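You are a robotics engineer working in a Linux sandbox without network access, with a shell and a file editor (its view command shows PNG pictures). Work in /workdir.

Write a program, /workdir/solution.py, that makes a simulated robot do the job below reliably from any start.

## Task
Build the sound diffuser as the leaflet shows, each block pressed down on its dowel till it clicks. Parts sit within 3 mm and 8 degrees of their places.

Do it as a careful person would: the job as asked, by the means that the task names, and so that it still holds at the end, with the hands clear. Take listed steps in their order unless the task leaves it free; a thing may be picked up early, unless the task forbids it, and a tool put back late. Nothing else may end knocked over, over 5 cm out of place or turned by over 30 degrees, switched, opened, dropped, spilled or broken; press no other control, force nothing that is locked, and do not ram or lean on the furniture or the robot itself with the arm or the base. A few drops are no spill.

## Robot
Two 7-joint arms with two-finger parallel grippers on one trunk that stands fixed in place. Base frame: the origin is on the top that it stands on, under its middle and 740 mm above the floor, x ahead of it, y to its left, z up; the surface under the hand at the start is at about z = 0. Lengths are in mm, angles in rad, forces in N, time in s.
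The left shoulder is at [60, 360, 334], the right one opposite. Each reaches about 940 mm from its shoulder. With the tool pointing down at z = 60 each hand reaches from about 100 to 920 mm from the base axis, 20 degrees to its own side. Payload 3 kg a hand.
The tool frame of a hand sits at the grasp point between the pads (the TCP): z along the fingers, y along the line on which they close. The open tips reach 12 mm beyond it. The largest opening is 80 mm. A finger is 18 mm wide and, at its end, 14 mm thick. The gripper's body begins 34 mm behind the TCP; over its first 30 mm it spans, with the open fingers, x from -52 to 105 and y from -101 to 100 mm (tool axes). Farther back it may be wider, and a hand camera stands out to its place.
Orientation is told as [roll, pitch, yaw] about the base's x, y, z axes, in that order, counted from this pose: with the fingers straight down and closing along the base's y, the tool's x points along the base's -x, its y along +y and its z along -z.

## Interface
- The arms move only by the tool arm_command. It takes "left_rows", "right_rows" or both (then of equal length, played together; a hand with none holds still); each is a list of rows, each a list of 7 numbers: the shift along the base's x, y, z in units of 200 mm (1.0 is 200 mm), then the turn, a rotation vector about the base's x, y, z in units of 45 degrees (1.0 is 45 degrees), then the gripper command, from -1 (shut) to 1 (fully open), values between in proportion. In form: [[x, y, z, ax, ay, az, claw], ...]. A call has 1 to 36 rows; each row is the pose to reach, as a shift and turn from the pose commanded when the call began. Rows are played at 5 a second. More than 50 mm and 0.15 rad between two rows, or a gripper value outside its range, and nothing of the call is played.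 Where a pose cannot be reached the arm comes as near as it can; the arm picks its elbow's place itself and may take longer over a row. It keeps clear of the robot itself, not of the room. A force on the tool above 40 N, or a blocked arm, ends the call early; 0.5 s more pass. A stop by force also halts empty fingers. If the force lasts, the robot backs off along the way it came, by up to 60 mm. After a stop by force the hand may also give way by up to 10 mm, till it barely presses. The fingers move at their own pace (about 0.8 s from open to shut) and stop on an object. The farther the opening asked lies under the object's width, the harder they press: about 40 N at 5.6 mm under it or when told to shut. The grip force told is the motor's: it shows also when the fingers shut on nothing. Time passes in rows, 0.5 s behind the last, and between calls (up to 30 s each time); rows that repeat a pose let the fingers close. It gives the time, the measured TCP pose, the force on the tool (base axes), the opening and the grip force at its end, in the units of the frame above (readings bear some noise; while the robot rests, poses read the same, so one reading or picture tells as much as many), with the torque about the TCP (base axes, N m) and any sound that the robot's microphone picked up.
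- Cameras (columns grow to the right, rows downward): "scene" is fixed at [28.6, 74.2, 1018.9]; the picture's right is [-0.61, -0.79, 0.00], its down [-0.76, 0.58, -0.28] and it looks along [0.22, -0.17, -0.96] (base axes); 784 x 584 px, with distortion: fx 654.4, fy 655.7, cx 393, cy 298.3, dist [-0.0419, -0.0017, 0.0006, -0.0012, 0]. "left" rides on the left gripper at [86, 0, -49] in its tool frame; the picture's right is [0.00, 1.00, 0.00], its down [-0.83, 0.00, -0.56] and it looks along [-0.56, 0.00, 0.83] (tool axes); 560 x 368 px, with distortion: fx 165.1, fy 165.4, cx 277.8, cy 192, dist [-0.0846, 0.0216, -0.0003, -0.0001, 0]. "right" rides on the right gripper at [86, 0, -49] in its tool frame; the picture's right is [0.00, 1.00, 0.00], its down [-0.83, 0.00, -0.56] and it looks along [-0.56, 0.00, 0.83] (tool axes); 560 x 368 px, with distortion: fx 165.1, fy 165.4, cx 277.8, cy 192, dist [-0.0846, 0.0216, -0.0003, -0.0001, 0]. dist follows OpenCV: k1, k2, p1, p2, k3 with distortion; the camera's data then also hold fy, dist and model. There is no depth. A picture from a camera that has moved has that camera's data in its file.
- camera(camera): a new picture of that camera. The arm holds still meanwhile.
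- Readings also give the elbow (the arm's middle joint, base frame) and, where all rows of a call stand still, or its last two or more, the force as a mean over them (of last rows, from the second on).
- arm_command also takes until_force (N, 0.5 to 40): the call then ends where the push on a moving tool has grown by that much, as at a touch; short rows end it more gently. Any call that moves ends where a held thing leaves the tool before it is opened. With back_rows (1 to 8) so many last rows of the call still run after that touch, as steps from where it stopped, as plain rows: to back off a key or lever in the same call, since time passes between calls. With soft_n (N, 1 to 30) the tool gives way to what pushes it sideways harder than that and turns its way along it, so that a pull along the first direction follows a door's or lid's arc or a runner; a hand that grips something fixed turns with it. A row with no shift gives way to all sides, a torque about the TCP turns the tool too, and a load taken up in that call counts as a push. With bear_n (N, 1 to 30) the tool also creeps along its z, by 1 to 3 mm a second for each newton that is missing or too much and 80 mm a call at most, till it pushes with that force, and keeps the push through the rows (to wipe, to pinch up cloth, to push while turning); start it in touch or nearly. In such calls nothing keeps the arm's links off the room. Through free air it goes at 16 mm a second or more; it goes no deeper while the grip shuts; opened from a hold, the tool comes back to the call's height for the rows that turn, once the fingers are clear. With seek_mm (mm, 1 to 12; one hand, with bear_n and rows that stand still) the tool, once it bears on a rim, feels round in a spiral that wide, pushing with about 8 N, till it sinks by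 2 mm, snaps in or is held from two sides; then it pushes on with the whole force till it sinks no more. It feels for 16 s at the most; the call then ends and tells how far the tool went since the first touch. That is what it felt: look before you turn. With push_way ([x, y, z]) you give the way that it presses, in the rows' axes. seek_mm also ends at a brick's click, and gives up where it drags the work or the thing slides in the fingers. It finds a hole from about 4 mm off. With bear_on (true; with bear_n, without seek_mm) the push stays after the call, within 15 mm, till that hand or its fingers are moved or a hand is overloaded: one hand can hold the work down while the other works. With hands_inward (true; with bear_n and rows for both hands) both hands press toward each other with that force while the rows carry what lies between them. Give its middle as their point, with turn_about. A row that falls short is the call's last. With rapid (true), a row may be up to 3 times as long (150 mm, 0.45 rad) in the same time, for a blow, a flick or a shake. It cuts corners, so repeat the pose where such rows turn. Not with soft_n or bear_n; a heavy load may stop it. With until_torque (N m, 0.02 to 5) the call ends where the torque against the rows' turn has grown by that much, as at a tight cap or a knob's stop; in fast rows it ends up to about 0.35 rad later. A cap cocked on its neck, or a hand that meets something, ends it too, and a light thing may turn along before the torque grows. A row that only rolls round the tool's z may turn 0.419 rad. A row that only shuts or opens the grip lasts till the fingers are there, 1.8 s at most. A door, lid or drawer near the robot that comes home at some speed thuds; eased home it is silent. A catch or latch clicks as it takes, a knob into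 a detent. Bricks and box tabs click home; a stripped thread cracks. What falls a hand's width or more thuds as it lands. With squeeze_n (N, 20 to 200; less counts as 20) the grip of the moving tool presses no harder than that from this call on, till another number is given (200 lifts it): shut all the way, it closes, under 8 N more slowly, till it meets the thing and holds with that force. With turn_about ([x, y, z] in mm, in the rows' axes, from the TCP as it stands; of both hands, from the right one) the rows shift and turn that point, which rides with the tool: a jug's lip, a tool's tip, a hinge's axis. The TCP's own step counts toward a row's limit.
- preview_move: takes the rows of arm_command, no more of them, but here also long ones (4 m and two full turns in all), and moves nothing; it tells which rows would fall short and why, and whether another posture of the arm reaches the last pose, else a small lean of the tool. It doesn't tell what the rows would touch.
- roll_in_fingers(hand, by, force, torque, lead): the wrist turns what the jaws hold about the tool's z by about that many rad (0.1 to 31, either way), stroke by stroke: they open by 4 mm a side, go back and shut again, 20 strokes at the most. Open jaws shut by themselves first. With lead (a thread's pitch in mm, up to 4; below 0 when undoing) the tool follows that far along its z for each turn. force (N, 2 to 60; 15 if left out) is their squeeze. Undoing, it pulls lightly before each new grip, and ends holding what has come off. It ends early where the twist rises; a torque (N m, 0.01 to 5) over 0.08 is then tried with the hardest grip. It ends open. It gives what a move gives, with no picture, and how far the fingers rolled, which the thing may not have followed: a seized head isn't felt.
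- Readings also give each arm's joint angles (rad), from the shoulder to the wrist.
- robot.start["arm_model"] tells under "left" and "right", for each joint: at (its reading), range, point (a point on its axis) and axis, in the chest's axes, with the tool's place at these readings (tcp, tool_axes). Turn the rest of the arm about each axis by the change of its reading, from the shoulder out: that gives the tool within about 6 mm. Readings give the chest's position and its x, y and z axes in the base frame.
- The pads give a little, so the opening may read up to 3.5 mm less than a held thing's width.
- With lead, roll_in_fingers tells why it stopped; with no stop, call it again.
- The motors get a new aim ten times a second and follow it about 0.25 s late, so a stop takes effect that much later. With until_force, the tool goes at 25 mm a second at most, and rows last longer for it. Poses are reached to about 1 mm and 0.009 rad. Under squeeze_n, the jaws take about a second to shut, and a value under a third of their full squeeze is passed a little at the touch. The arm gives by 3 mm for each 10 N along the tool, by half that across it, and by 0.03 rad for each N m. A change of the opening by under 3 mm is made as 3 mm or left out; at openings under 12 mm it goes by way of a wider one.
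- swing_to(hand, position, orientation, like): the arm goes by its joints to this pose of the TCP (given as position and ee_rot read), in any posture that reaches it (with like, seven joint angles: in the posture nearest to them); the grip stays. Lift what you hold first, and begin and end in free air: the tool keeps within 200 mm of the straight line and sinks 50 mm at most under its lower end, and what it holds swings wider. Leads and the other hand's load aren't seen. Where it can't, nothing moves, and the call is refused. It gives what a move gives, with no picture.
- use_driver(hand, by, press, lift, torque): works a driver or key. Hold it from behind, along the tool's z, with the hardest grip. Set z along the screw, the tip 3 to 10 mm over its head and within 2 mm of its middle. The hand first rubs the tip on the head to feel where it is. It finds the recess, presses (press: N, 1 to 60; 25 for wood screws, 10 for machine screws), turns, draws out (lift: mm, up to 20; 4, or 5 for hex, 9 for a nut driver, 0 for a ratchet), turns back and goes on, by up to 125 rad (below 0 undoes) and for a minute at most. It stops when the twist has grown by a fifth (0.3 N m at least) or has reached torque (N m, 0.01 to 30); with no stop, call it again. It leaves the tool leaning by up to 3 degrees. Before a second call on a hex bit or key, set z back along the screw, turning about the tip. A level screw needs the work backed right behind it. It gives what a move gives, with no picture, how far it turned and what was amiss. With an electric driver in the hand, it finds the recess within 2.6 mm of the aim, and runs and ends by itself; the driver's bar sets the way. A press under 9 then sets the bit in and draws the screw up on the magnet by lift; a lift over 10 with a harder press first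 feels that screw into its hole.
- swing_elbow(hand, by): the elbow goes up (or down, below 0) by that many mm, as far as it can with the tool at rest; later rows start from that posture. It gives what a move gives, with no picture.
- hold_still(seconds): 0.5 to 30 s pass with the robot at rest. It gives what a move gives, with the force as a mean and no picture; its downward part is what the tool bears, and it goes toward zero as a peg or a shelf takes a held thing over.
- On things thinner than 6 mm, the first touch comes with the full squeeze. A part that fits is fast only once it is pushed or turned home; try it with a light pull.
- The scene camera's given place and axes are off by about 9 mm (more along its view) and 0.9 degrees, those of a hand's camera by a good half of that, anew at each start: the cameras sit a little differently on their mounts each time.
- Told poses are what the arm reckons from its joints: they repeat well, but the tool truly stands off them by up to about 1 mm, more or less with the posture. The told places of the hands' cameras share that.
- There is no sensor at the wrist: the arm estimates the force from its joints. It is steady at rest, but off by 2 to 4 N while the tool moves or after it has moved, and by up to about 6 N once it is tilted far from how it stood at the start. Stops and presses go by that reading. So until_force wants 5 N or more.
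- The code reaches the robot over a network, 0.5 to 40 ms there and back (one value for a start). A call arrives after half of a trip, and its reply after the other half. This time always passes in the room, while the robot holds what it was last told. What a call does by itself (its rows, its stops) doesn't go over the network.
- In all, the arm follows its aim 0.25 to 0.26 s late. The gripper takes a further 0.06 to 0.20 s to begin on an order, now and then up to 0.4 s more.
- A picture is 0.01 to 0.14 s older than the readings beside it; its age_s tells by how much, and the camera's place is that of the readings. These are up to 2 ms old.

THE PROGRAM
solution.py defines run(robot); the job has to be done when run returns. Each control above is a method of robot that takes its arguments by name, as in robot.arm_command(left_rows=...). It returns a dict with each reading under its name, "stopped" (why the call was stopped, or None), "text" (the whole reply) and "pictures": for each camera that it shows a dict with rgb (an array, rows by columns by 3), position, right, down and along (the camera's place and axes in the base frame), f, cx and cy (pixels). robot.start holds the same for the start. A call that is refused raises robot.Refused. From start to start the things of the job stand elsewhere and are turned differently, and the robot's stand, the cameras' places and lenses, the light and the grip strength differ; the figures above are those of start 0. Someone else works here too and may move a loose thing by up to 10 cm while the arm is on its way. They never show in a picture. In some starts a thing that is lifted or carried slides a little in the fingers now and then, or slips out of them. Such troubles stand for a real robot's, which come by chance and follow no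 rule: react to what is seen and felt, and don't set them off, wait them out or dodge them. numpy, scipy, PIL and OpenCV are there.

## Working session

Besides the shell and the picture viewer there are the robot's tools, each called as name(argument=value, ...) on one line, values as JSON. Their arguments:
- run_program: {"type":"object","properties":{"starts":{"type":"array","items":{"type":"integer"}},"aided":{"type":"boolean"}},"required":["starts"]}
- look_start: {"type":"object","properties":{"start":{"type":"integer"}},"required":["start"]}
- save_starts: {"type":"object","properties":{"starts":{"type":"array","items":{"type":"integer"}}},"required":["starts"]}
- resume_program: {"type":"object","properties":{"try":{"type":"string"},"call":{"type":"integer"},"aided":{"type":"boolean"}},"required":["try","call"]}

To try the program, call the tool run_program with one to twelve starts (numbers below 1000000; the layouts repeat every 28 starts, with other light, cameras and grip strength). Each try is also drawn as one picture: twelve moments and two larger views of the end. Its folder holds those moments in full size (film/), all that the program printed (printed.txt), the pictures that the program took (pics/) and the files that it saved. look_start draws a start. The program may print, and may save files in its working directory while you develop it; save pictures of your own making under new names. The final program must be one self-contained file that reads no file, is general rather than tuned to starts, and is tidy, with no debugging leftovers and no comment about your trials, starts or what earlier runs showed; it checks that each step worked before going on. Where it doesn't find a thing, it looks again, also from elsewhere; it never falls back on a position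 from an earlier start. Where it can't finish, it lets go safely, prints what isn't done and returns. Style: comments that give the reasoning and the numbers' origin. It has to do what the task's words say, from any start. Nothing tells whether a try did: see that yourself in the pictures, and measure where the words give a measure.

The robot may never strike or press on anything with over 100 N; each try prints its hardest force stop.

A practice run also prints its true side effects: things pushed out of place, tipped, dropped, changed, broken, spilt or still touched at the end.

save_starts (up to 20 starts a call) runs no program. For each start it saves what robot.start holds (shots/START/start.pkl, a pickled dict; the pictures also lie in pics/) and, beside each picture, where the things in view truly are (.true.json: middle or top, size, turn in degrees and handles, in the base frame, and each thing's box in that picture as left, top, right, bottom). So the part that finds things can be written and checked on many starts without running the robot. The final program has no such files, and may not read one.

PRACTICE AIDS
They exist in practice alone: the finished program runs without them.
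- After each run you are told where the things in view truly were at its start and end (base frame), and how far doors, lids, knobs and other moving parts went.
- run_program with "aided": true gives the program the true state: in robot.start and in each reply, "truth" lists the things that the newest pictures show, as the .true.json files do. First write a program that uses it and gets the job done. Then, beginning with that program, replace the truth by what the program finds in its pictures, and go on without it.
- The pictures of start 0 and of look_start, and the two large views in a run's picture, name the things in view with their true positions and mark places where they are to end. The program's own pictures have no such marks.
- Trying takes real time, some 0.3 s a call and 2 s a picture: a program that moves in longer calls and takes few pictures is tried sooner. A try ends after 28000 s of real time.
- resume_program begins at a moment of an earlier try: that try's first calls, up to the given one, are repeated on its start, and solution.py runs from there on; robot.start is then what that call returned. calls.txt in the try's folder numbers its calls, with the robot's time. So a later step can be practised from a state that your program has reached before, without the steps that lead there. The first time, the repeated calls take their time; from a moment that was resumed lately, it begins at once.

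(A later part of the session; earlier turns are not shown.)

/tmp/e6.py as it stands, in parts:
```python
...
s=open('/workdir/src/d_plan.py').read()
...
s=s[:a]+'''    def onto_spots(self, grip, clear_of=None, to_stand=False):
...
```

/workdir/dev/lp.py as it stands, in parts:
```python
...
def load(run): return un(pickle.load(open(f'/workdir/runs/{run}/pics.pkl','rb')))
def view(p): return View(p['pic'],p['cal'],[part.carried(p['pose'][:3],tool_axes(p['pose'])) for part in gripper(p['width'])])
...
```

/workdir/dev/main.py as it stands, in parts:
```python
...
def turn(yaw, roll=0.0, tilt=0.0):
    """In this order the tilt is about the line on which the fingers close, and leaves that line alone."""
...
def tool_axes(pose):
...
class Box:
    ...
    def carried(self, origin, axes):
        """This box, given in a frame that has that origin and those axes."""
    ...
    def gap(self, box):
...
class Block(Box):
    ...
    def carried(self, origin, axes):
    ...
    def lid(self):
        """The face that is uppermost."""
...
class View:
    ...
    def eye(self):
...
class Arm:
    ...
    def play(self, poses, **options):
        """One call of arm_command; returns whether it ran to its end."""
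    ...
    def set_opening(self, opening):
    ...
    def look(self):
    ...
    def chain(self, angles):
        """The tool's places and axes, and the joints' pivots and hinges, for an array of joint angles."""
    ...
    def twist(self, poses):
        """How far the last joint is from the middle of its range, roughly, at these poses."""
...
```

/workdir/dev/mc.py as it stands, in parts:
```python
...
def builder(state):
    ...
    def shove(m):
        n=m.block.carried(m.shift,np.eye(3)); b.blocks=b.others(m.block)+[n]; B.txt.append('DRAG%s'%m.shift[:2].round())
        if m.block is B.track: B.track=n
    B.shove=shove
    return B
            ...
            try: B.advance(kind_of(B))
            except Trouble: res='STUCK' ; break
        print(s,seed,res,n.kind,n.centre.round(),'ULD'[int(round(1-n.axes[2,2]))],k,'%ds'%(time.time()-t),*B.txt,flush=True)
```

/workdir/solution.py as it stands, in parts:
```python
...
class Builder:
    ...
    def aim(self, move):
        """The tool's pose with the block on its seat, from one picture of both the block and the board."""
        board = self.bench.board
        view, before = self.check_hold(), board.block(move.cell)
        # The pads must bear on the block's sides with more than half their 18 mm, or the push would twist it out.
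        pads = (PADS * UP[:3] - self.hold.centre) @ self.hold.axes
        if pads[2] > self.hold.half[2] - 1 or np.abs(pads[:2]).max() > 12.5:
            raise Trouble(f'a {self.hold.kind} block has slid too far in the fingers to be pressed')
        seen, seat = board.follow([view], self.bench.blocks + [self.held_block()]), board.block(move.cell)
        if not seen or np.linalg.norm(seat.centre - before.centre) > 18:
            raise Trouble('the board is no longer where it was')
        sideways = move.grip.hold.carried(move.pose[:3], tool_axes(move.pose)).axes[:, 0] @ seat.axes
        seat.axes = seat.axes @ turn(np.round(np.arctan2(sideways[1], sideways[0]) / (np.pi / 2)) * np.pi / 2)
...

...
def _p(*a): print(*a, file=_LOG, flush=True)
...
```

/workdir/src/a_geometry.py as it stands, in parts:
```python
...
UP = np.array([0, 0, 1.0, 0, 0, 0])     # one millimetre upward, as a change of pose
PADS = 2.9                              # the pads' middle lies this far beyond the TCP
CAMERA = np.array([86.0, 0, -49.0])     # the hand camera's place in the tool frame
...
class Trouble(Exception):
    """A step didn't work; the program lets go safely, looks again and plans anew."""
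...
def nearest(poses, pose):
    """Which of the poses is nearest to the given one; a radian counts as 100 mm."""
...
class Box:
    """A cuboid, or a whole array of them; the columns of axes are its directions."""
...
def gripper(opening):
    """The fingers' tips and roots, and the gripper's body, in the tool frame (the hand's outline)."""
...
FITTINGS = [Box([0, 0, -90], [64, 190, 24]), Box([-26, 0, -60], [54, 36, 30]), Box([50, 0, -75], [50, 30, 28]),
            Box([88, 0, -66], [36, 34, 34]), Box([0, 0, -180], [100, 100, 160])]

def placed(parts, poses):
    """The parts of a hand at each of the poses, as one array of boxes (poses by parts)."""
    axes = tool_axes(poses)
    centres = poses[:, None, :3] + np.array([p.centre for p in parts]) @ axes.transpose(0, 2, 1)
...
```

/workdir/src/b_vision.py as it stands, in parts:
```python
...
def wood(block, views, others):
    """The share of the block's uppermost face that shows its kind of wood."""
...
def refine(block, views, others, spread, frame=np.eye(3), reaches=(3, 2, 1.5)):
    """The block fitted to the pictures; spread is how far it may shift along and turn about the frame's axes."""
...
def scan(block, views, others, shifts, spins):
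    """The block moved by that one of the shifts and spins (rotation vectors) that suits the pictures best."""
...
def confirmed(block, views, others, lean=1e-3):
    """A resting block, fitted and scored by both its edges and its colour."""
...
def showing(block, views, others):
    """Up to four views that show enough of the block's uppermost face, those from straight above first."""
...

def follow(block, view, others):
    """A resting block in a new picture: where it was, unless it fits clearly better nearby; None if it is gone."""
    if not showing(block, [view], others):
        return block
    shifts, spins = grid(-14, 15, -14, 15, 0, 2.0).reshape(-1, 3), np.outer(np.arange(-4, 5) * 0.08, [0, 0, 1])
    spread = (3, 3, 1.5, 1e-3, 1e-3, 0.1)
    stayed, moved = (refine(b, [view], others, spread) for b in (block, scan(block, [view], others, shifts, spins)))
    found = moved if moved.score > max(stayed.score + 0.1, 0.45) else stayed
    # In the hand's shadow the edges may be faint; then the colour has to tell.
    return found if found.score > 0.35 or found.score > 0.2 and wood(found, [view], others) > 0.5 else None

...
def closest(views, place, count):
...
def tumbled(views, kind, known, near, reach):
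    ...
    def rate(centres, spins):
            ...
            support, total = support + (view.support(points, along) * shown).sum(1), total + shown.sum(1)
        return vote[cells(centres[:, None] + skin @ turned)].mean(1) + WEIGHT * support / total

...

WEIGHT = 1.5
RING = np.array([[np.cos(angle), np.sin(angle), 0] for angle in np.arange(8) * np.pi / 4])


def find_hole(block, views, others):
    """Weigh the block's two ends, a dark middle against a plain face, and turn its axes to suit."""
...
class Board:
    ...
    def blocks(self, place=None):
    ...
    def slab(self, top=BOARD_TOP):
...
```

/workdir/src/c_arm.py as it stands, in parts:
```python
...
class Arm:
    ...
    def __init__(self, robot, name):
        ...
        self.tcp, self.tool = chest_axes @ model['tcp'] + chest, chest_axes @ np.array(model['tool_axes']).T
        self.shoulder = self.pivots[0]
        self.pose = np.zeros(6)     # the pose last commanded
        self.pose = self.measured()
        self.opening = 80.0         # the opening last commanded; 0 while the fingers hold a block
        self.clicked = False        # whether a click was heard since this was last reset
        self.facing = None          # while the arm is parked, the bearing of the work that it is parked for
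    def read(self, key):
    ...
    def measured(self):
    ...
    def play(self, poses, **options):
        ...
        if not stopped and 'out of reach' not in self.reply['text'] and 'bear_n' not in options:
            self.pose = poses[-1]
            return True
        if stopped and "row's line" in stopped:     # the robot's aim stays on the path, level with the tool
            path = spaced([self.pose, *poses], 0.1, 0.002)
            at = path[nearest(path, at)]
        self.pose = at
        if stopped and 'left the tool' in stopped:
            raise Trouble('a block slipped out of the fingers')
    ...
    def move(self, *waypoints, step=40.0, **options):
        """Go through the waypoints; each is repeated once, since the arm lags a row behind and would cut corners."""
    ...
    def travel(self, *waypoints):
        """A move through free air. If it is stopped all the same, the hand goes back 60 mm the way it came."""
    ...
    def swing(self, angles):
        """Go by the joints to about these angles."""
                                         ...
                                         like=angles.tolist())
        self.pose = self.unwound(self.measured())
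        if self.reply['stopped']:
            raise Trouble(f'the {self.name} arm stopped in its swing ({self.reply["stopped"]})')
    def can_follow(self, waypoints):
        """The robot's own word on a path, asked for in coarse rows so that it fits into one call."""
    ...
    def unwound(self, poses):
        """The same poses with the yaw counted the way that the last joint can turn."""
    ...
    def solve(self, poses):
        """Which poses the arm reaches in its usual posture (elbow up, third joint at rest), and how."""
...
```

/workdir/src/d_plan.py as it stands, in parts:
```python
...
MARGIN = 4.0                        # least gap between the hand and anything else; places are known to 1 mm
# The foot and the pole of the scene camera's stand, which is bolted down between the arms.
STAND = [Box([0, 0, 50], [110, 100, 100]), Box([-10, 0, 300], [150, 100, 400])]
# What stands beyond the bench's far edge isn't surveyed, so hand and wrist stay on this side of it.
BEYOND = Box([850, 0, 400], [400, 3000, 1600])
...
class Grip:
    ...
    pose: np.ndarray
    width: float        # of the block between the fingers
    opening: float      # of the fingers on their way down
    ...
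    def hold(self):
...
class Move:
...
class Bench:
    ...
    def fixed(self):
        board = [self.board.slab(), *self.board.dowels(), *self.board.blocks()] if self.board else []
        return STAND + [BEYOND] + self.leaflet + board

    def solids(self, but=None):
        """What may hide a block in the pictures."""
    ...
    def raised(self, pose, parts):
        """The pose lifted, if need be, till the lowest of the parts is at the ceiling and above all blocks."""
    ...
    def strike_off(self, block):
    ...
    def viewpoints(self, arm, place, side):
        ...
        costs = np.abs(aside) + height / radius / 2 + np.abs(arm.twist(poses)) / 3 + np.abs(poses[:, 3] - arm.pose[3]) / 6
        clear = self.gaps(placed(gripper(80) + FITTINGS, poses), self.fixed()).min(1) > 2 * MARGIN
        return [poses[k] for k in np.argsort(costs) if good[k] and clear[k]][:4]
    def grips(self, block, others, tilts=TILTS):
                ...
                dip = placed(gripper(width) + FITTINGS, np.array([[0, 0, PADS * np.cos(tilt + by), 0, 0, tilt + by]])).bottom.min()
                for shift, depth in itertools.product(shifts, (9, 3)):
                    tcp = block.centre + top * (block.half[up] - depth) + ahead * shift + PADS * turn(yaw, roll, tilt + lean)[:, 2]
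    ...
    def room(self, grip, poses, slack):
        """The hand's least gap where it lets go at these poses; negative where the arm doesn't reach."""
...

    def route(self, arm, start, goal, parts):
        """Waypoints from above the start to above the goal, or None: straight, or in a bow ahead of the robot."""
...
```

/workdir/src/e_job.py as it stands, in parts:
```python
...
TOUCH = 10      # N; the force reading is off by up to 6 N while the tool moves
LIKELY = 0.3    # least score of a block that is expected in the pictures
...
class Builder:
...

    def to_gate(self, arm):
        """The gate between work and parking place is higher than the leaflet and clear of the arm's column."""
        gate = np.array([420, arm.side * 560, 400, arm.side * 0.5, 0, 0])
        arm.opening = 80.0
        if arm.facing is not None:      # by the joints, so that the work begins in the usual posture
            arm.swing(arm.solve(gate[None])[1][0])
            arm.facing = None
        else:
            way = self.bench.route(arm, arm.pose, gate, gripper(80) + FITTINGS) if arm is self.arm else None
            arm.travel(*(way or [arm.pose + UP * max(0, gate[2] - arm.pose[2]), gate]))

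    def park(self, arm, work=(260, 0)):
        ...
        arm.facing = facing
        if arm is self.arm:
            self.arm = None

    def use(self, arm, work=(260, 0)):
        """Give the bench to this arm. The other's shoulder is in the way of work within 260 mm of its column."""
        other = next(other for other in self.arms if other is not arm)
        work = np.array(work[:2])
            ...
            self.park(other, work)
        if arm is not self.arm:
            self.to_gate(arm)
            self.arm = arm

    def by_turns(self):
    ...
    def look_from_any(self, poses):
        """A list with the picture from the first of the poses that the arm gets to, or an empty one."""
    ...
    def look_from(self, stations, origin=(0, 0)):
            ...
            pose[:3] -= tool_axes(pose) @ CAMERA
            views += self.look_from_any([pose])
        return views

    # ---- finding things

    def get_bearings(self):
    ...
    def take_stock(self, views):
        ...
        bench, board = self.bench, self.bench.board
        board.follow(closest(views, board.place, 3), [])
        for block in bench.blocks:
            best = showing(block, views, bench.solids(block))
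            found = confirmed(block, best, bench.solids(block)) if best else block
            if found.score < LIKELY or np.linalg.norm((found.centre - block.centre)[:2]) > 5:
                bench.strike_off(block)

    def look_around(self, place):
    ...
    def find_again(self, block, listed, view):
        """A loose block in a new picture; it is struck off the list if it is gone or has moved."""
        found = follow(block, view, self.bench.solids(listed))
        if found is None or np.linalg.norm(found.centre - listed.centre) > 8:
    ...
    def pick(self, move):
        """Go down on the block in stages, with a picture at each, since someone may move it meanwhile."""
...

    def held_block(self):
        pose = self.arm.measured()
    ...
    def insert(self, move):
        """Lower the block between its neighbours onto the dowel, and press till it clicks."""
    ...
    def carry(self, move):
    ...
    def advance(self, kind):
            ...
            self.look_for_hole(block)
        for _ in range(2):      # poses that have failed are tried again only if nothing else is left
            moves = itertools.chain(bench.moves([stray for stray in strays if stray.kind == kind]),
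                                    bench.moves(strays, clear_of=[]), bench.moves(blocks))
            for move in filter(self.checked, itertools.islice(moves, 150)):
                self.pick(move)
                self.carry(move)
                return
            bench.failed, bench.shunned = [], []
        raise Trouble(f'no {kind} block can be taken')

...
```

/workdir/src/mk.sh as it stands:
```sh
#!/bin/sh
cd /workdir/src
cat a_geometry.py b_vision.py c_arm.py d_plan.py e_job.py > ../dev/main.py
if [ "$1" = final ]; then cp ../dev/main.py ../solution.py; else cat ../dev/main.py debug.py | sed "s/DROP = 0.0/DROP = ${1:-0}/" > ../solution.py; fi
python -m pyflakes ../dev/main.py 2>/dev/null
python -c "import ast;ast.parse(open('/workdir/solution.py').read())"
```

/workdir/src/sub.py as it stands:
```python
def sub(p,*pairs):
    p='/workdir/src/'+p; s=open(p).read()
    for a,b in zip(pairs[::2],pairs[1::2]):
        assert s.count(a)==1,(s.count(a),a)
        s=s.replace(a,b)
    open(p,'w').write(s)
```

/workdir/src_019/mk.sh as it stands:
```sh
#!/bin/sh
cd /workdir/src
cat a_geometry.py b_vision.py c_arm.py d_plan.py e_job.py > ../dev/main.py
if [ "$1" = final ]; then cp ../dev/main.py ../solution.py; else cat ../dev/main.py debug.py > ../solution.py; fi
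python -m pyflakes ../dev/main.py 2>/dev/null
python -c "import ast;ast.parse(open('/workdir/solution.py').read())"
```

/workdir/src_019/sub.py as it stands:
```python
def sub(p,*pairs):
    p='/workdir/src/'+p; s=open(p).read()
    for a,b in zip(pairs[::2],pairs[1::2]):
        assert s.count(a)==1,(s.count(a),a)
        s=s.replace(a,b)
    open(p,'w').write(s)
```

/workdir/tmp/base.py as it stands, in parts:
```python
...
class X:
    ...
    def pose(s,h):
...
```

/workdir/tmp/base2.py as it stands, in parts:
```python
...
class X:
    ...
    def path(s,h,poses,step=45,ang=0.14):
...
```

```bash
cd /workdir; cp -r src src_020; cd src; cat > /tmp/e1.py <<'E'
import sys; sys.path.insert(0,'/workdir/src')
from sub import sub
sub('d_plan.py',
'''# The foot and the pole of the scene camera's stand, which is bolted down between the arms.
STAND = [Box([0, 0, 50], [110, 100, 100]), Box([-10, 0, 300], [150, 100, 400])]
''',
'''# The scene camera's mast is part of the robot and stands on its origin: foot, neck, plate and pole.
MAST = [Box([0, 0, 25], [100, 100, 50]), Box([0, 0, 70], [70, 70, 40]), Box([-25, 0, 107], [200, 56, 34]),
        Box([-8, 0, 400], [60, 44, 560])]
''',
'return STAND + [BEYOND]','return MAST + [BEYOND]')
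sub('c_arm.py',
'''        self.opening = 80.0         # the opening last commanded; 0 while the fingers hold a block
''','''        self.trail = []             # the poses that it has come through since its last swing
        self.opening = 80.0         # the opening last commanded; 0 while the fingers hold a block
''',
'''        self.shoulder = self.pivots[0]
''','''        self.shoulder = self.pivots[0]
        # The gate between work and parking place is higher than the leaflet and clear of the arm's column.
        self.gate = np.array([420, self.side * 560, 400, self.side * 0.5, 0, 0])
''',
'''            self.pose = poses[-1]
            return True
''','''            self.trail += [self.pose, *poses[:-1]]
            self.pose = poses[-1]
            return True
''',
'''        self.pose = at
''','''        self.trail += [self.pose, *poses[:nearest(poses, at)]]
        self.pose = at
''',
'''        self.pose = self.unwound(self.measured())
''','''        self.pose, self.trail = self.unwound(self.measured()), []
''')
sub('a_geometry.py',
'''

def placed(parts, poses):''','''OPEN_HAND = gripper(80) + FITTINGS


def placed(parts, poses):''')
for f in ('d_plan.py','e_job.py'):
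    t=open(f).read().replace('gripper(80) + FITTINGS','OPEN_HAND'); open(f,'w').write(t)
sub('e_job.py',
'''    def to_gate(self, arm):
        """The gate between work and parking place is higher than the leaflet and clear of the arm's column."""
        gate = np.array([420, arm.side * 560, 400, arm.side * 0.5, 0, 0])
        arm.opening = 80.0
        if arm.facing is not None:      # by the joints, so that the work begins in the usual posture
            arm.swing(arm.solve(gate[None])[1][0])
            arm.facing = None
        else:
            way = self.bench.route(arm, arm.pose, gate, OPEN_HAND) if arm is self.arm else None
            arm.travel(*(way or [arm.pose + UP * max(0, gate[2] - arm.pose[2]), gate]))
''','''    def way_out(self):
        """The waypoints to the gate. From a tight place the hand first goes back the way it came, bit by bit."""
        arm, bench, trail = self.arm, self.bench, self.arm.trail[::-1]
        for first in range(0, 150, 5):
            way = bench.route(arm, arm.pose, arm.gate, OPEN_HAND)
            if way and arm.can_follow(way):
                return way
            arm.move(*(bench.raised(pose, OPEN_HAND) for pose in [arm.pose] + trail[first:first + 5]))
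        raise Trouble(f'the {arm.name} hand finds no way out')

    def to_gate(self, arm):
        arm.opening = 80.0
        if arm.facing is not None:      # by the joints, so that the work begins in the usual posture
            arm.swing(arm.solve(arm.gate[None])[1][0])
            arm.facing = None
        elif arm is self.arm:
            arm.travel(*self.way_out())
        else:                           # from where it stood at the start
            arm.travel(arm.pose + UP * max(0, arm.gate[2] - arm.pose[2]), arm.gate)
''',
'''        if arm is not self.arm:
            self.to_gate(arm)
            self.arm = arm
''','''        if arm is self.arm:
            self.way_out()      # from where it can get out, it can get anywhere
        else:
            self.to_gate(arm)
            self.arm = arm
''',
'''        board.follow(closest(views, board.place, 3), [])
        for block in bench.blocks:
            best = showing(block, views, bench.solids(block))
            found = confirmed(block, best, bench.solids(block)) if best else block
            if found.score < LIKELY or np.linalg.norm((found.centre - block.centre)[:2]) > 5:
                bench.strike_off(block)
''','''        board.follow(closest(views, board.place, 3), [])
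        for block in bench.blocks:
            found = follow(block, views, bench.solids(block))
            if found is None or np.linalg.norm((found.centre - block.centre)[:2]) > 5:
                bench.strike_off(block)
''',
'found = follow(block, view, self.bench.solids(listed))','found = follow(block, [view], self.bench.solids(listed))',
'''            views += self.look_from_any([pose])
        return views
''','''            views += self.look_from_any([pose])
        if not views:
            raise Trouble(f'the {arm.name} hand cannot get to where it is to look from')
        return views
''')
sub('b_vision.py',
'''def follow(block, view, others):
    """A resting block in a new picture: where it was, unless it fits clearly better nearby; None if it is gone."""
    if not showing(block, [view], others):
        return block
''','''def follow(block, views, others):
    """A resting block in new pictures: where it was, unless it fits clearly better nearby; None if it is gone."""
    views = showing(block, views, others)
    if not views:
        return block
''',
'''(refine(b, [view], others, spread) for b in (block, scan(block, [view], others, shifts, spins)))''','''(refine(b, views, others, spread) for b in (block, scan(block, views, others, shifts, spins)))''',
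'wood(found, [view], others) > 0.5','wood(found, views, others) > 0.5',
'+ WEIGHT * support / total','+ 1.5 * support / total',
'''WEIGHT = 1.5
RING = np.array([[np.cos(angle), np.sin(angle), 0] for angle in np.arange(8) * np.pi / 4])


''','')
sub('a_geometry.py','''PADS = 2.9 ''','''RING = np.array([[np.cos(angle), np.sin(angle), 0] for angle in np.arange(8) * np.pi / 4])
PADS = 2.9 ''')
E
python /tmp/e1.py; sed -i 's/STAND/MAST/' ../dev/mc.py; ./mk.sh; cat > ../dev/t3.py <<'E'
from lp import *
import re
# take_stock with follow: all surveys in the 020 runs, against the truth
for r in sys.argv[1:]:
    P=load(r); n=0; bad=0; fals=0; miss=0
    for i in range(len(P)-3):
        if all(P[i+k]['up']=='look_from' for k in range(4)) and P[i-1]['up']!='look_from' and P[i]['board'] and P[i]['blocks']:
            V=[view(p) for p in P[i:i+4]]; p=P[i]; T=[t for q in P[i:i+4] for t in q['truth'] if 'block' in t['name']]
            for b in p['blocks']:
                sol=[p['board'].slab(),*p['board'].blocks(),*p['leaflet'],*[o for o in p['blocks'] if o is not b]]
                f=follow(b,V,sol); off=f is None or np.linalg.norm((f.centre-b.centre)[:2])>5
                C=[np.linalg.norm(np.array(t['centre'][:2])-b.centre[:2]) for t in T if t['name'].startswith(b.kind)]
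                d=min(C+[99]); n+=1
                if off!=(d>5) or d>5: print(r,i,b.kind,b.centre,'true off %.1f'%d,'struck',off,None if f is None else (round(f.score,2),f.centre-b.centre))
    print(r,n,flush=True)
E
cd ../dev; python t3.py 020_start22 020_start9 020_start6 020_start25
```

```text
020_start22 24 dark [379.71 326.03  53.82] true off 74.0 struck False (np.float64(0.63), array([ 0.07, -0.78, -0.18]))
020_start22 24 dark [ 359.29 -199.56   52.82] true off 74.6 struck False (np.float64(0.57), array([ 1.14, -1.66,  0.23]))
020_start22 35 dark [379.71 326.03  53.82] true off 74.0 struck False (np.float64(0.67), array([-0.38, -0.13, -1.13]))
020_start22 35 dark [ 359.29 -199.56   52.82] true off 74.6 struck False (np.float64(0.57), array([-0.13,  0.27,  0.82]))
020_start22 46 dark [379.71 326.03  53.82] true off 74.0 struck False (np.float64(0.65), array([ 0.01, -0.56, -0.71]))
020_start22 46 dark [ 359.29 -199.56   52.82] true off 74.6 struck False (np.float64(0.58), array([ 0.28, -0.74, -1.02]))
020_start22 79 dark [379.71 326.03  53.82] true off 74.0 struck False (np.float64(0.65), array([-0.25,  0.34, -0.31]))
020_start22 79 dark [ 359.29 -199.56   52.82] true off 74.6 struck False (np.float64(0.57), array([-0.41,  0.71, -0.03]))
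020_start22 97 dark [379.71 326.03  53.82] true off 74.0 struck False (np.float64(0.8), array([-0.26, -0.12, -0.14]))
020_start22 97 dark [ 359.29 -199.56   52.82] true off 74.6 struck False (np.float64(0.63), array([-0.88, -1.1 ,  0.78]))
020_start22 120 dark [379.71 326.03  53.82] true off 74.0 struck False (np.float64(0.66), array([-0.29, -0.64, -0.05]))
020_start22 120 dark [ 359.29 -199.56   52.82] true off 74.6 struck False (np.float64(0.59), array([ 0.04, -0.63,  0.01]))
020_start22 131 dark [379.71 326.03  53.82] true off 74.0 struck False (np.float64(0.66), array([-0.01,  0.17, -0.34]))
020_start22 131 dark [ 359.29 -199.56   52.82] true off 74.6 struck False (np.float64(0.61), array([-0.18, -0.67,  0.05]))
020_start22 151 dark [379.71 326.03  53.82] true off 99.0 struck False (np.float64(0.66), array([-0.28, -0.13,  0.31]))
020_start22 151 dark [376.68 400.85  54.18] true off 74.2 struck False (np.float64(0.66), array([-0.32, -0.42,  0.44]))
020_start22 151 dark [ 359.29 -199.56   52.82] true off 74.6 struck False (np.float64(0.55), array([ 0.2 , -1.27, -0.54]))
020_start22 167 dark [379.71 326.03  53.82] true off 99.0 struck False (np.float64(0.67), array([-0.59,  0.57, -0.19]))
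020_start22 167 dark [376.68 400.85  54.18] true off 74.2 struck False (np.float64(0.67), array([-1.05, -0.07,  0.19]))
020_start22 167 dark [ 359.29 -199.56   52.82] true off 74.6 struck False (np.float64(0.52), array([-0.37,  0.96,  0.56]))
020_start22 167 honey [284.61 -49.61  27.72] true off 20.9 struck True (np.float64(0.54), array([  4.49, -19.52,  -0.4 ]))
020_start22 188 dark [379.71 326.03  53.82] true off 99.0 struck False (np.float64(0.67), array([ 0.11, -0.25, -1.54]))
020_start22 188 dark [376.68 400.85  54.18] true off 74.2 struck False (np.float64(0.65), array([-0.04, -0.09, -1.5 ]))
020_start22 188 dark [ 359.29 -199.56   52.82] true off 74.6 struck False (np.float64(0.54), array([-0.13, -1.71, -0.99]))
020_start22 188 honey [287.92 -70.2   27.53] true off 10.8 struck True (np.float64(0.59), array([ -2.4 , -12.03,  -0.17]))
020_start22 202 dark [379.71 326.03  53.82] true off 74.0 struck False (np.float64(0.84), array([-0.55,  1.07, -0.06]))
020_start22 202 dark [ 359.29 -199.56   52.82] true off 74.6 struck False (np.float64(0.68), array([-0.19,  0.13,  1.45]))
020_start22 202 honey [287.92 -70.2   27.53] true off 10.8 struck True (np.float64(0.64), array([ -1.48, -10.44,   0.67]))
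020_start22 219 dark [379.71 326.03  53.82] true off 99.0 struck False (np.float64(0.83), array([0.03, 0.16, 0.05]))
020_start22 219 dark [376.68 400.85  54.18] true off 74.2 struck False (np.float64(0.85), array([-0.02,  0.37, -0.19]))
020_start22 219 dark [ 359.29 -199.56   52.82] true off 74.6 struck False (np.float64(0.7), array([ 0.02, -0.15,  0.61]))
020_start22 219 honey [287.92 -70.2   27.53] true off 10.8 struck True (np.float64(0.65), array([  0.05, -11.02,   1.29]))
020_start22 242 dark [379.71 326.03  53.82] true off 99.0 struck False (np.float64(0.67), array([ 0.21, -1.04, -0.3 ]))
020_start22 242 dark [376.68 400.85  54.18] true off 74.2 struck False (np.float64(0.67), array([-0.26, -0.76, -0.29]))
020_start22 242 dark [ 359.29 -199.56   52.82] true off 74.6 struck False (np.float64(0.55), array([-0.21, -0.21,  1.08]))
020_start22 303 dark [379.71 326.03  53.82] true off 99.0 struck False (np.float64(0.82), array([-0.09,  1.16, -0.32]))
020_start22 303 dark [376.68 400.85  54.18] true off 74.2 struck False (np.float64(0.83), array([-0.28,  1.31, -0.43]))
020_start22 303 dark [ 359.29 -199.56   52.82] true off 99.0 struck False (np.float64(0.68), array([0.28, 0.05, 0.88]))
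020_start22 303 dark [524.79 448.66  47.55] true off 0.9 struck True (np.float64(0.88), array([0.06, 5.17, 0.5 ]))
020_start22 196
020_start9 16 dark [ 361.66 -400.76   51.98] true off 75.8 struck False (np.float64(0.68), array([ 1.01, -0.94,  0.03]))
020_start9 16 dark [360.83 194.94  54.35] true off 75.1 struck False (np.float64(0.76), array([-0.09,  0.02,  0.53]))
020_start9 16 dark [360.87 120.57  54.  ] true off 99.0 struck False (np.float64(0.7), array([-0.35,  0.04,  0.62]))
020_start9 58 dark [ 361.66 -400.76   51.98] true off 75.8 struck False (np.float64(0.81), array([-0.21, -0.09,  0.02]))
020_start9 58 dark [360.83 194.94  54.35] true off 75.1 struck False (np.float64(0.67), array([ 0.31,  0.58, -0.79]))
020_start9 58 dark [360.87 120.57  54.  ] true off 99.0 struck False (np.float64(0.68), array([ 0.33, -0.07, -0.32]))
020_start9 74 dark [ 361.66 -400.76   51.98] true off 75.8 struck False (np.float64(0.66), array([ 0.79, -0.47, -0.24]))
020_start9 74 dark [360.83 194.94  54.35] true off 75.1 struck False (np.float64(0.8), array([-0.25,  0.17,  0.81]))
020_start9 74 dark [360.87 120.57  54.  ] true off 99.0 struck False (np.float64(0.69), array([-0.39,  0.11,  0.7 ]))
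020_start9 85 dark [ 361.66 -400.76   51.98] true off 75.8 struck False (np.float64(0.67), array([ 0.83, -0.52, -0.14]))
020_start9 85 dark [360.83 194.94  54.35] true off 75.1 struck False (np.float64(0.78), array([-0.32,  0.15,  0.59]))
020_start9 85 dark [360.87 120.57  54.  ] true off 99.0 struck False (np.float64(0.7), array([-0.59,  0.04,  0.34]))
020_start9 96 dark [ 361.66 -400.76   51.98] true off 75.8 struck False (np.float64(0.66), array([ 1.27, -1.08, -0.04]))
020_start9 96 dark [360.83 194.94  54.35] true off 75.1 struck False (np.float64(0.73), array([-0.45,  0.25,  0.88]))
020_start9 96 dark [360.87 120.57  54.  ] true off 99.0 struck False (np.float64(0.73), array([-0.23,  0.08,  0.53]))
020_start9 124 dark [ 361.66 -400.76   51.98] true off 75.8 struck False (np.float64(0.81), array([-0.12,  0.5 ,  0.48]))
020_start9 124 dark [360.83 194.94  54.35] true off 75.1 struck False (np.float64(0.65), array([ 0.45,  0.41, -0.68]))
020_start9 124 dark [360.87 120.57  54.  ] true off 99.0 struck False (np.float64(0.65), array([ 0.69, -0.19,  0.41]))
020_start9 156 dark [ 361.66 -400.76   51.98] true off 75.8 struck False (np.float64(0.76), array([-0.11, -0.31,  0.33]))
020_start9 156 dark [360.83 194.94  54.35] true off 75.1 struck False (np.float64(0.69), array([ 0.36,  0.48, -1.05]))
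020_start9 156 dark [360.87 120.57  54.  ] true off 99.0 struck False (np.float64(0.75), array([ 0.42, -0.22, -0.19]))
020_start9 167 dark [ 361.66 -400.76   51.98] true off 75.8 struck False (np.float64(0.77), array([-0.37, -0.01, -0.01]))
020_start9 167 dark [360.83 194.94  54.35] true off 75.1 struck False (np.float64(0.66), array([ 0.45,  0.74, -1.22]))
020_start9 167 dark [360.87 120.57  54.  ] true off 99.0 struck False (np.float64(0.74), array([ 0.6 ,  0.15, -0.5 ]))
020_start9 195 dark [ 361.66 -400.76   51.98] true off 75.8 struck False (np.float64(0.79), array([-0.21, -0.33, -0.14]))
020_start9 195 dark [360.83 194.94  54.35] true off 75.1 struck False (np.float64(0.66), array([ 0.63,  0.79, -1.21]))
020_start9 195 dark [360.87 120.57  54.  ] true off 99.0 struck False (np.float64(0.75), array([ 0.47, -0.13, -0.28]))
020_start9 212 dark [ 361.66 -400.76   51.98] true off 75.8 struck False (np.float64(0.81), array([-0.2 , -0.3 ,  0.08]))
020_start9 212 dark [360.83 194.94  54.35] true off 75.1 struck False (np.float64(0.71), array([ 0.53,  0.46, -1.13]))
020_start9 212 dark [360.87 120.57  54.  ] true off 99.0 struck False (np.float64(0.75), array([ 0.58, -0.08, -0.66]))
020_start9 237 dark [ 361.66 -400.76   51.98] true off 75.8 struck False (np.float64(0.8), array([-0.16, -0.16, -0.18]))
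020_start9 237 dark [360.83 194.94  54.35] true off 75.1 struck False (np.float64(0.68), array([ 0.33,  0.8 , -1.09]))
020_start9 237 dark [360.87 120.57  54.  ] true off 99.0 struck False (np.float64(0.73), array([ 0.56, -0.01, -0.31]))
020_start9 131
020_start6 20 dark [359.85 194.82  54.75] true off 75.2 struck False (np.float64(0.67), array([-0.66,  0.2 ,  0.32]))
020_start6 20 dark [359.76 120.58  54.19] true off 99.0 struck False (np.float64(0.66), array([-0.4 ,  0.32,  0.07]))
020_start6 20 dark [ 360.79 -400.61   52.82] true off 75.6 struck False (np.float64(0.65), array([-0.06,  0.81, -0.46]))
020_start6 37 dark [359.85 194.82  54.75] true off 75.2 struck False (np.float64(0.66), array([ 0.69,  0.36, -1.19]))
020_start6 37 dark [359.76 120.58  54.19] true off 99.0 struck False (np.float64(0.7), array([ 0.79,  0.01, -0.75]))
020_start6 37 dark [ 360.79 -400.61   52.82] true off 75.6 struck False (np.float64(0.79), array([-0.32, -0.05,  0.33]))
020_start6 44 dark [359.85 194.82  54.75] true off 75.2 struck False (np.float64(0.64), array([ 0.57,  0.6 , -1.38]))
020_start6 44 dark [359.76 120.58  54.19] true off 99.0 struck False (np.float64(0.73), array([ 0.78,  0.05, -0.73]))
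020_start6 44 dark [ 360.79 -400.61   52.82] true off 75.6 struck False (np.float64(0.8), array([-0.2 , -0.23,  0.29]))
020_start6 58 dark [359.85 194.82  54.75] true off 75.2 struck False (np.float64(0.62), array([ 0.16,  0.43, -0.25]))
020_start6 58 dark [359.76 120.58  54.19] true off 99.0 struck False (np.float64(0.76), array([ 0.79,  0.02, -0.62]))
020_start6 58 dark [ 360.79 -400.61   52.82] true off 75.6 struck False (np.float64(0.78), array([-0.49, -0.03,  0.35]))
020_start6 68 dark [359.85 194.82  54.75] true off 75.2 struck False (np.float64(0.63), array([ 0.44,  0.82, -0.98]))
020_start6 68 dark [359.76 120.58  54.19] true off 99.0 struck False (np.float64(0.78), array([ 0.78, -0.04, -0.8 ]))
020_start6 68 dark [ 360.79 -400.61   52.82] true off 75.6 struck False (np.float64(0.79), array([-0.42, -0.36,  0.32]))
020_start6 92 dark [359.85 194.82  54.75] true off 75.2 struck False (np.float64(0.73), array([-0.23,  0.17,  0.28]))
020_start6 92 dark [359.76 120.58  54.19] true off 99.0 struck False (np.float64(0.67), array([-0.14,  0.07,  0.05]))
020_start6 92 dark [ 360.79 -400.61   52.82] true off 75.6 struck False (np.float64(0.62), array([-0.22, -1.21, -0.23]))
020_start6 106 dark [359.85 194.82  54.75] true off 75.2 struck False (np.float64(0.7), array([0.13, 0.24, 0.06]))
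020_start6 106 dark [359.76 120.58  54.19] true off 99.0 struck False (np.float64(0.69), array([ 0.11, -0.02,  0.19]))
020_start6 106 dark [ 360.79 -400.61   52.82] true off 75.6 struck False (np.float64(0.61), array([-0.18, -0.88, -0.26]))
020_start6 116 dark [359.85 194.82  54.75] true off 75.2 struck False (np.float64(0.73), array([-0.14,  0.4 ,  0.37]))
020_start6 116 dark [359.76 120.58  54.19] true off 99.0 struck False (np.float64(0.66), array([-0.05,  0.26,  0.16]))
020_start6 116 dark [ 360.79 -400.61   52.82] true off 75.6 struck False (np.float64(0.63), array([-0.24, -0.75, -0.22]))
020_start6 123 dark [359.85 194.82  54.75] true off 75.2 struck False (np.float64(0.74), array([-0.11,  0.44,  0.04]))
020_start6 123 dark [359.76 120.58  54.19] true off 99.0 struck False (np.float64(0.67), array([-0.4 ,  0.39,  0.11]))
020_start6 123 dark [ 360.79 -400.61   52.82] true off 75.6 struck False (np.float64(0.63), array([ 0.11, -0.43, -0.28]))
020_start6 134 dark [359.85 194.82  54.75] true off 75.2 struck False (np.float64(0.69), array([-0.92,  0.55,  0.32]))
020_start6 134 dark [359.76 120.58  54.19] true off 99.0 struck False (np.float64(0.64), array([-0.16,  0.51, -0.28]))
020_start6 134 dark [ 360.79 -400.61   52.82] true off 75.6 struck False (np.float64(0.58), array([-0.23, -0.7 , -0.1 ]))
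020_start6 148 dark [359.85 194.82  54.75] true off 75.2 struck False (np.float64(0.65), array([-0.48,  0.64,  0.09]))
020_start6 148 dark [359.76 120.58  54.19] true off 99.0 struck False (np.float64(0.61), array([-0.05,  0.57, -0.49]))
020_start6 148 dark [ 360.79 -400.61   52.82] true off 75.6 struck False (np.float64(0.58), array([-0.14, -1.39,  0.07]))
020_start6 162 dark [359.85 194.82  54.75] true off 76.2 struck False (np.float64(0.65), array([ 0.9 ,  0.73, -1.71]))
020_start6 162 dark [359.76 120.58  54.19] true off 99.0 struck False (np.float64(0.71), array([ 0.94, -0.22, -0.94]))
020_start6 162 dark [ 360.79 -400.61   52.82] true off 75.6 struck False (np.float64(0.81), array([-0.26, -0.14, -0.06]))
020_start6 172 dark [359.85 194.82  54.75] true off 76.2 struck False (np.float64(0.7), array([ 0.97,  0.81, -1.14]))
020_start6 172 dark [359.76 120.58  54.19] true off 99.0 struck False (np.float64(0.7), array([ 0.68, -0.07, -0.61]))
020_start6 172 dark [ 360.79 -400.61   52.82] true off 75.6 struck False (np.float64(0.71), array([-0.43, -0.74, -0.5 ]))
020_start6 188 dark [359.76 120.58  54.19] true off 99.0 struck False (np.float64(0.72), array([ 0.68, -0.31, -0.68]))
020_start6 188 dark [ 360.79 -400.61   52.82] true off 75.6 struck False (np.float64(0.79), array([-0.12, -0.32,  0.11]))
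020_start6 188 dark [548.43 256.44  49.57] true off 99.0 struck False (np.float64(0.88), array([ 0.28, -0.29, -0.31]))
020_start6 204 dark [359.76 120.58  54.19] true off 99.0 struck False (np.float64(0.78), array([ 0.68, -0.21, -0.76]))
020_start6 204 dark [ 360.79 -400.61   52.82] true off 75.6 struck False (np.float64(0.79), array([-0.35, -0.05,  0.67]))
020_start6 204 dark [548.43 256.44  49.57] true off 99.0 struck False (np.float64(0.78), array([-1.15, -0.59, -0.67]))
020_start6 213 dark [ 360.79 -400.61   52.82] true off 75.6 struck False (np.float64(0.8), array([-0.16, -0.18, -0.14]))
020_start6 213 dark [548.43 256.44  49.57] true off 99.0 struck False (np.float64(0.87), array([ 0.46, -0.3 , -0.23]))
020_start6 246 dark [ 360.79 -400.61   52.82] true off 75.6 struck False (np.float64(0.66), array([-0.74, -1.27,  0.04]))
020_start6 246 dark [548.43 256.44  49.57] true off 99.0 struck False (np.float64(0.66), array([-1.53, -1.4 , -0.59]))
020_start6 246 dark [360.53 119.96  54.2 ] true off 99.0 struck False (np.float64(0.69), array([ 1.29, -0.28, -0.11]))
020_start6 268 dark [ 360.79 -400.61   52.82] true off 75.6 struck False (np.float64(0.77), array([-0.02, -0.05,  0.27]))
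020_start6 268 dark [548.43 256.44  49.57] true off 99.0 struck False (np.float64(0.89), array([ 0.34,  0.  , -0.16]))
020_start6 268 dark [360.53 119.96  54.2 ] true off 99.0 struck False (np.float64(0.75), array([ 2.7 ,  0.58, -0.38]))
020_start6 275
020_start25 17 dark [366.64 123.58  53.88] true off 75.4 struck False (np.float64(0.7), array([-0.1 ,  0.74,  0.85]))
020_start25 17 dark [ 360.75 -401.29   52.62] true off 76.3 struck False (np.float64(0.71), array([ 0.16,  0.07, -0.22]))
020_start25 35 dark [366.43 198.42  54.18] true off 75.6 struck False (np.float64(0.72), array([ 0.4 ,  0.06, -0.19]))
020_start25 35 dark [366.64 123.58  53.88] true off 99.0 struck False (np.float64(0.78), array([ 0.34, -0.3 ,  0.72]))
020_start25 35 dark [ 360.75 -401.29   52.62] true off 76.3 struck False (np.float64(0.81), array([-0.1 ,  0.09,  0.91]))
020_start25 43 dark [366.43 198.42  54.18] true off 75.6 struck False (np.float64(0.73), array([ 0.73,  0.78, -0.49]))
020_start25 43 dark [366.64 123.58  53.88] true off 99.0 struck False (np.float64(0.77), array([ 0.81,  0.39, -0.16]))
020_start25 43 dark [ 360.75 -401.29   52.62] true off 76.3 struck False (np.float64(0.78), array([-0.04,  0.61,  1.07]))
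020_start25 52 dark [366.43 198.42  54.18] true off 75.6 struck False (np.float64(0.74), array([ 0.96,  0.76, -0.51]))
020_start25 52 dark [366.64 123.58  53.88] true off 99.0 struck False (np.float64(0.8), array([0.73, 0.26, 0.34]))
020_start25 52 dark [ 360.75 -401.29   52.62] true off 76.3 struck False (np.float64(0.79), array([-0.02, -0.34,  0.7 ]))
020_start25 70 dark [366.43 198.42  54.18] true off 75.6 struck False (np.float64(0.73), array([ 0.36,  0.29, -0.58]))
020_start25 70 dark [366.64 123.58  53.88] true off 99.0 struck False (np.float64(0.75), array([0.21, 0.04, 0.39]))
020_start25 70 dark [ 360.75 -401.29   52.62] true off 76.3 struck False (np.float64(0.8), array([-0.32,  0.2 ,  0.9 ]))
020_start25 89 dark [366.43 198.42  54.18] true off 75.6 struck False (np.float64(0.79), array([-0.52,  0.53,  0.47]))
020_start25 89 dark [366.64 123.58  53.88] true off 99.0 struck False (np.float64(0.69), array([-0.23,  0.91,  0.56]))
020_start25 89 dark [ 360.75 -401.29   52.62] true off 76.3 struck False (np.float64(0.67), array([ 0.33, -0.05, -0.44]))
020_start25 100 dark [366.43 198.42  54.18] true off 75.6 struck False (np.float64(0.79), array([-0.77,  0.53,  0.62]))
020_start25 100 dark [366.64 123.58  53.88] true off 99.0 struck False (np.float64(0.69), array([-0.3 ,  0.78,  0.39]))
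020_start25 100 dark [ 360.75 -401.29   52.62] true off 76.3 struck False (np.float64(0.68), array([ 0.13,  0.05, -0.24]))
020_start25 116 dark [366.43 198.42  54.18] true off 75.6 struck False (np.float64(0.69), array([ 0.33, -0.13, -0.22]))
020_start25 116 dark [366.64 123.58  53.88] true off 99.0 struck False (np.float64(0.7), array([ 0.2 , -0.25,  0.69]))
020_start25 116 dark [ 360.75 -401.29   52.62] true off 76.3 struck False (np.float64(0.76), array([-0.11,  0.12,  0.93]))
020_start25 140 dark [366.43 198.42  54.18] true off 75.6 struck False (np.float64(0.69), array([ 0.63,  0.86, -1.1 ]))
020_start25 140 dark [366.64 123.58  53.88] true off 99.0 struck False (np.float64(0.68), array([ 0.36, -0.16,  0.44]))
020_start25 140 dark [ 360.75 -401.29   52.62] true off 76.3 struck False (np.float64(0.79), array([-0.22,  0.32,  1.25]))
020_start25 142
```

```bash
cd /workdir/src; cat > /tmp/e2.py <<'E'
import sys; sys.path.insert(0,'/workdir/src')
from sub import sub
sub('d_plan.py',
'''    def route(self, arm, start, goal, parts):''',
'''    def drags(self, blocks):
        """The last resort: moves with shut fingers on a block's top, that draw it to where it can be gripped."""
        yaws, tilts = np.array(list(itertools.product(np.arange(24) * np.pi / 12, (0, 0.35, -0.35, 0.7)))).T
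        poses = np.c_[np.zeros((len(yaws), 3)), yaws, 0 * yaws, tilts]
        poses[:, :3] = np.outer(9 * np.sin(np.abs(tilts)), UP[:3]) - 12 * tool_axes(poses)[..., 2]   # the tips' edge
        for distance, block, way in itertools.product((20, 45, 90), blocks, RING):
            others, shift = self.others(block), np.r_[distance * turn(self.board.place[2]) @ way, 0, 0, 0]
            path = [block.carried(share * shift[:3], np.eye(3)) for share in (0.25, 0.5, 0.75, 1)]
            if (any(box.gap(on) < min(box.gap(block) - 1, 2) for box in self.fixed() + others for on in path)
                    or all(grip.blockers for grip in self.grips(path[-1], others))):
                continue
            for arm in self.arms:
                starts = arm.unwound(poses + np.r_[block.lid().centre, 0, 0, 0])
                grips = [Grip(arm, block, pose, 0, 0, pose[5], False, 0, []) for pose in starts]
                gaps = np.minimum(self.room(grips[0], starts, 0), self.room(grips[0], starts + shift, 0))
                costs = 8 * np.abs(tilts) + np.abs(arm.twist(starts)) + np.maximum(0, 12 - gaps) / 2
                yield from [Move(grips[k], starts[k] + shift) for k in np.argsort(costs) if gaps[k] > MARGIN][:3]

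    def route(self, arm, start, goal, parts):''',
"    width: float        # of the block between the fingers","    width: float        # of the block between the fingers; 0 if they only press on its top")
sub('e_job.py',
'''    def held_block(self):''',
'''    def drag(self, move):
        """Draw a block along under the shut fingertips, which hold on wood better than the bench does."""
        grip, arm = move.grip, self.arm
        self.bench.failed.append((arm, grip.pose))
        arm.opening = 80.0
        arm.travel(*move.way_in)
        self.find_again(grip.block, grip.block, arm.look())
        self.bench.strike_off(grip.block)
        arm.set_opening(0)
        arm.move(grip.pose - 5 * UP, step=5, until_force=TOUCH)
        arm.play(np.tile(arm.pose, (6, 1)), bear_n=TOUCH, push_way=[0, 0, -1])
        arm.move(arm.pose + move.pose - grip.pose, step=4, bear_n=TOUCH, push_way=[0, 0, -1])
        raise Trouble(f'a {grip.block.kind} block had to be dragged into the open')

    def held_block(self):''',
'''        for _ in range(2):      # poses that have failed are tried again only if nothing else is left
            moves = itertools.chain(bench.moves([stray for stray in strays if stray.kind == kind]),
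                                    bench.moves(strays, clear_of=[]), bench.moves(blocks))
            for move in filter(self.checked, itertools.islice(moves, 150)):
                self.pick(move)
                self.carry(move)
                return
            bench.failed, bench.shunned = [], []
''','''        for again in (False, True):     # poses that have failed are tried again only if nothing else is left
            moves = itertools.chain(bench.moves([stray for stray in strays if stray.kind == kind]),
                                    bench.moves(strays, clear_of=[]), bench.moves(blocks))
            for move in filter(self.checked, itertools.islice(moves, 150)):
                self.pick(move)
                self.carry(move)
                return
            for move in filter(self.checked, bench.drags(blocks + strays)):
                self.drag(move)
            bench.failed, bench.shunned = [], []
''','for again in (False, True):     #','for _ in range(2):      #')
E
python /tmp/e2.py; ./mk.sh; cd ../dev; python - <<'E'
import re
t=open('mc.py').read()
t=t.replace('''        n=m.block.carried(m.shift,np.eye(3)); b.blocks=b.others(m.block)+[n]; B.txt.append('DRAG%s'%m.shift[:2].round())
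        if m.block is B.track: B.track=n
    B.shove=shove''','''        k=m.grip.block; sh=(m.pose-m.grip.pose)[:3]; n=k.carried(sh,np.eye(3)); b.blocks=b.others(k)+[n]; B.txt.append('DRAG%s%s%.2f'%(m.grip.arm.name[0],sh[:2].round(),m.pose[5]))
        if k is B.track: B.track=n
        raise Trouble('drag')
    B.drag=shove''')
t=t.replace("except Trouble: res='STUCK' ; break","except Trouble as e:\n                if str(e)!='drag': res='STUCK' ; break")
open('mc.py','w').write(t)
E
(python mc.py 3:4 4; python mc.py 2:3 3 5) & (python mc.py 1:2 5;  python mc.py 6:7 4); wait
```

```text
4 3 ok pale [114. -44.  14.] U 3 2s DRAGr[20.  0.]0.35 Rp(133,-43)0
3 2 ok dark [ 308. -225.   21.] L 14 11s Ld(360,268)0 Ld(360,119)0 Ld(360,-401)-15 DRAGr[20.  1.]-0.35 Rd(328,-224)30>(212,136)30L Rd(212,136)-30>(356,196)60 Rd(356,196)0
5 1 ok pale [ 203. -202.   15.] D 2 18s Rp(215,193)0 DRAGr[-90.  -1.]0.70 Lp(113,-202)-30>(512,243)60L Rp(512,243)-35>(548,136)55 Rp(548,136)0
5 2 ok dark [318.  74.  21.] L 13 20s Ld(366,268)0 Ld(365,119)0 Ld(360,-325)0 Ld(360,-400)-15 DRAGr[20.  0.]0.35 Rd(338,73)-15>(212,184)-15L Rd(212,184)-30>(500,148)60 Rd(500,148)15
4 6 ok honey [269. 269.  21.] L 4 28s Rh(269,269)0>(226,-77^)0L Rh(226,-77)-30>(548,-356)60 Rh(128,148)0 Rh(548,-356)0
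```

```bash
cd /workdir/src; cat > /tmp/e3.py <<'E'
import sys; sys.path.insert(0,'/workdir/src')
from sub import sub
sub('d_plan.py',
'''        for distance, block, way in itertools.product((20, 45, 90), blocks, RING):
''','''        stuck = [block for block in blocks if block.top - block.bottom < 60 and not self.can_grip(block, self.others(block))]
        for distance, block, way in itertools.product((20, 45, 90), stuck, RING):
''',
'''                    or all(grip.blockers for grip in self.grips(path[-1], others))):''','''                    or not self.can_grip(path[-1], others)):''',
'''    def drags(self, blocks):
        """The last resort: moves with shut fingers on a block's top, that draw it to where it can be gripped."""
''','''    def can_grip(self, block, others):
        return not all(grip.blockers for grip in self.grips(block, others))

    def drags(self, blocks):
        """The last resort: moves with shut fingers on a low block's top, that draw it to where it can be gripped."""
''')
E
python /tmp/e3.py; ./mk.sh; cd ..; python - <<'E'
t=open('solution.py').read()
t=t.replace("itertools.product(shifts, (9, 3))","itertools.product(shifts, (-4,))").replace("pads[2] > self.hold.half[2] - 1","pads[2] > self.hold.half[2] + 8")
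t=t.replace(" and not self.can_grip(block, self.others(block))]","]").replace("itertools.product((20, 45, 90), stuck","itertools.product((45,), stuck").replace("costs = 8 * np.abs(tilts) +","costs = 8 * np.abs(tilts - _TILT[len(_DR) % 3]) +")
t+='''
_adv = Builder.advance; _DR = []; _TILT = [0, 0.35, 0.7]
def _advance(s, kind):
    if len(_DR) < 3:
        bl = [b for b in s.bench.blocks if b.kind == 'pale']
        bl = sorted(bl, key=lambda b: b.centre[0])[:2]
        for move in filter(s.checked, s.bench.drags(bl)):
            _DR.append(1); _p('DRAG', move.grip.block.centre, move.grip.pose, move.pose); s.drag(move)
    return _adv(s, kind)
Builder.advance = _advance
'''
open('solution.py','w').write(t)
E
```

```text
(no output)
```

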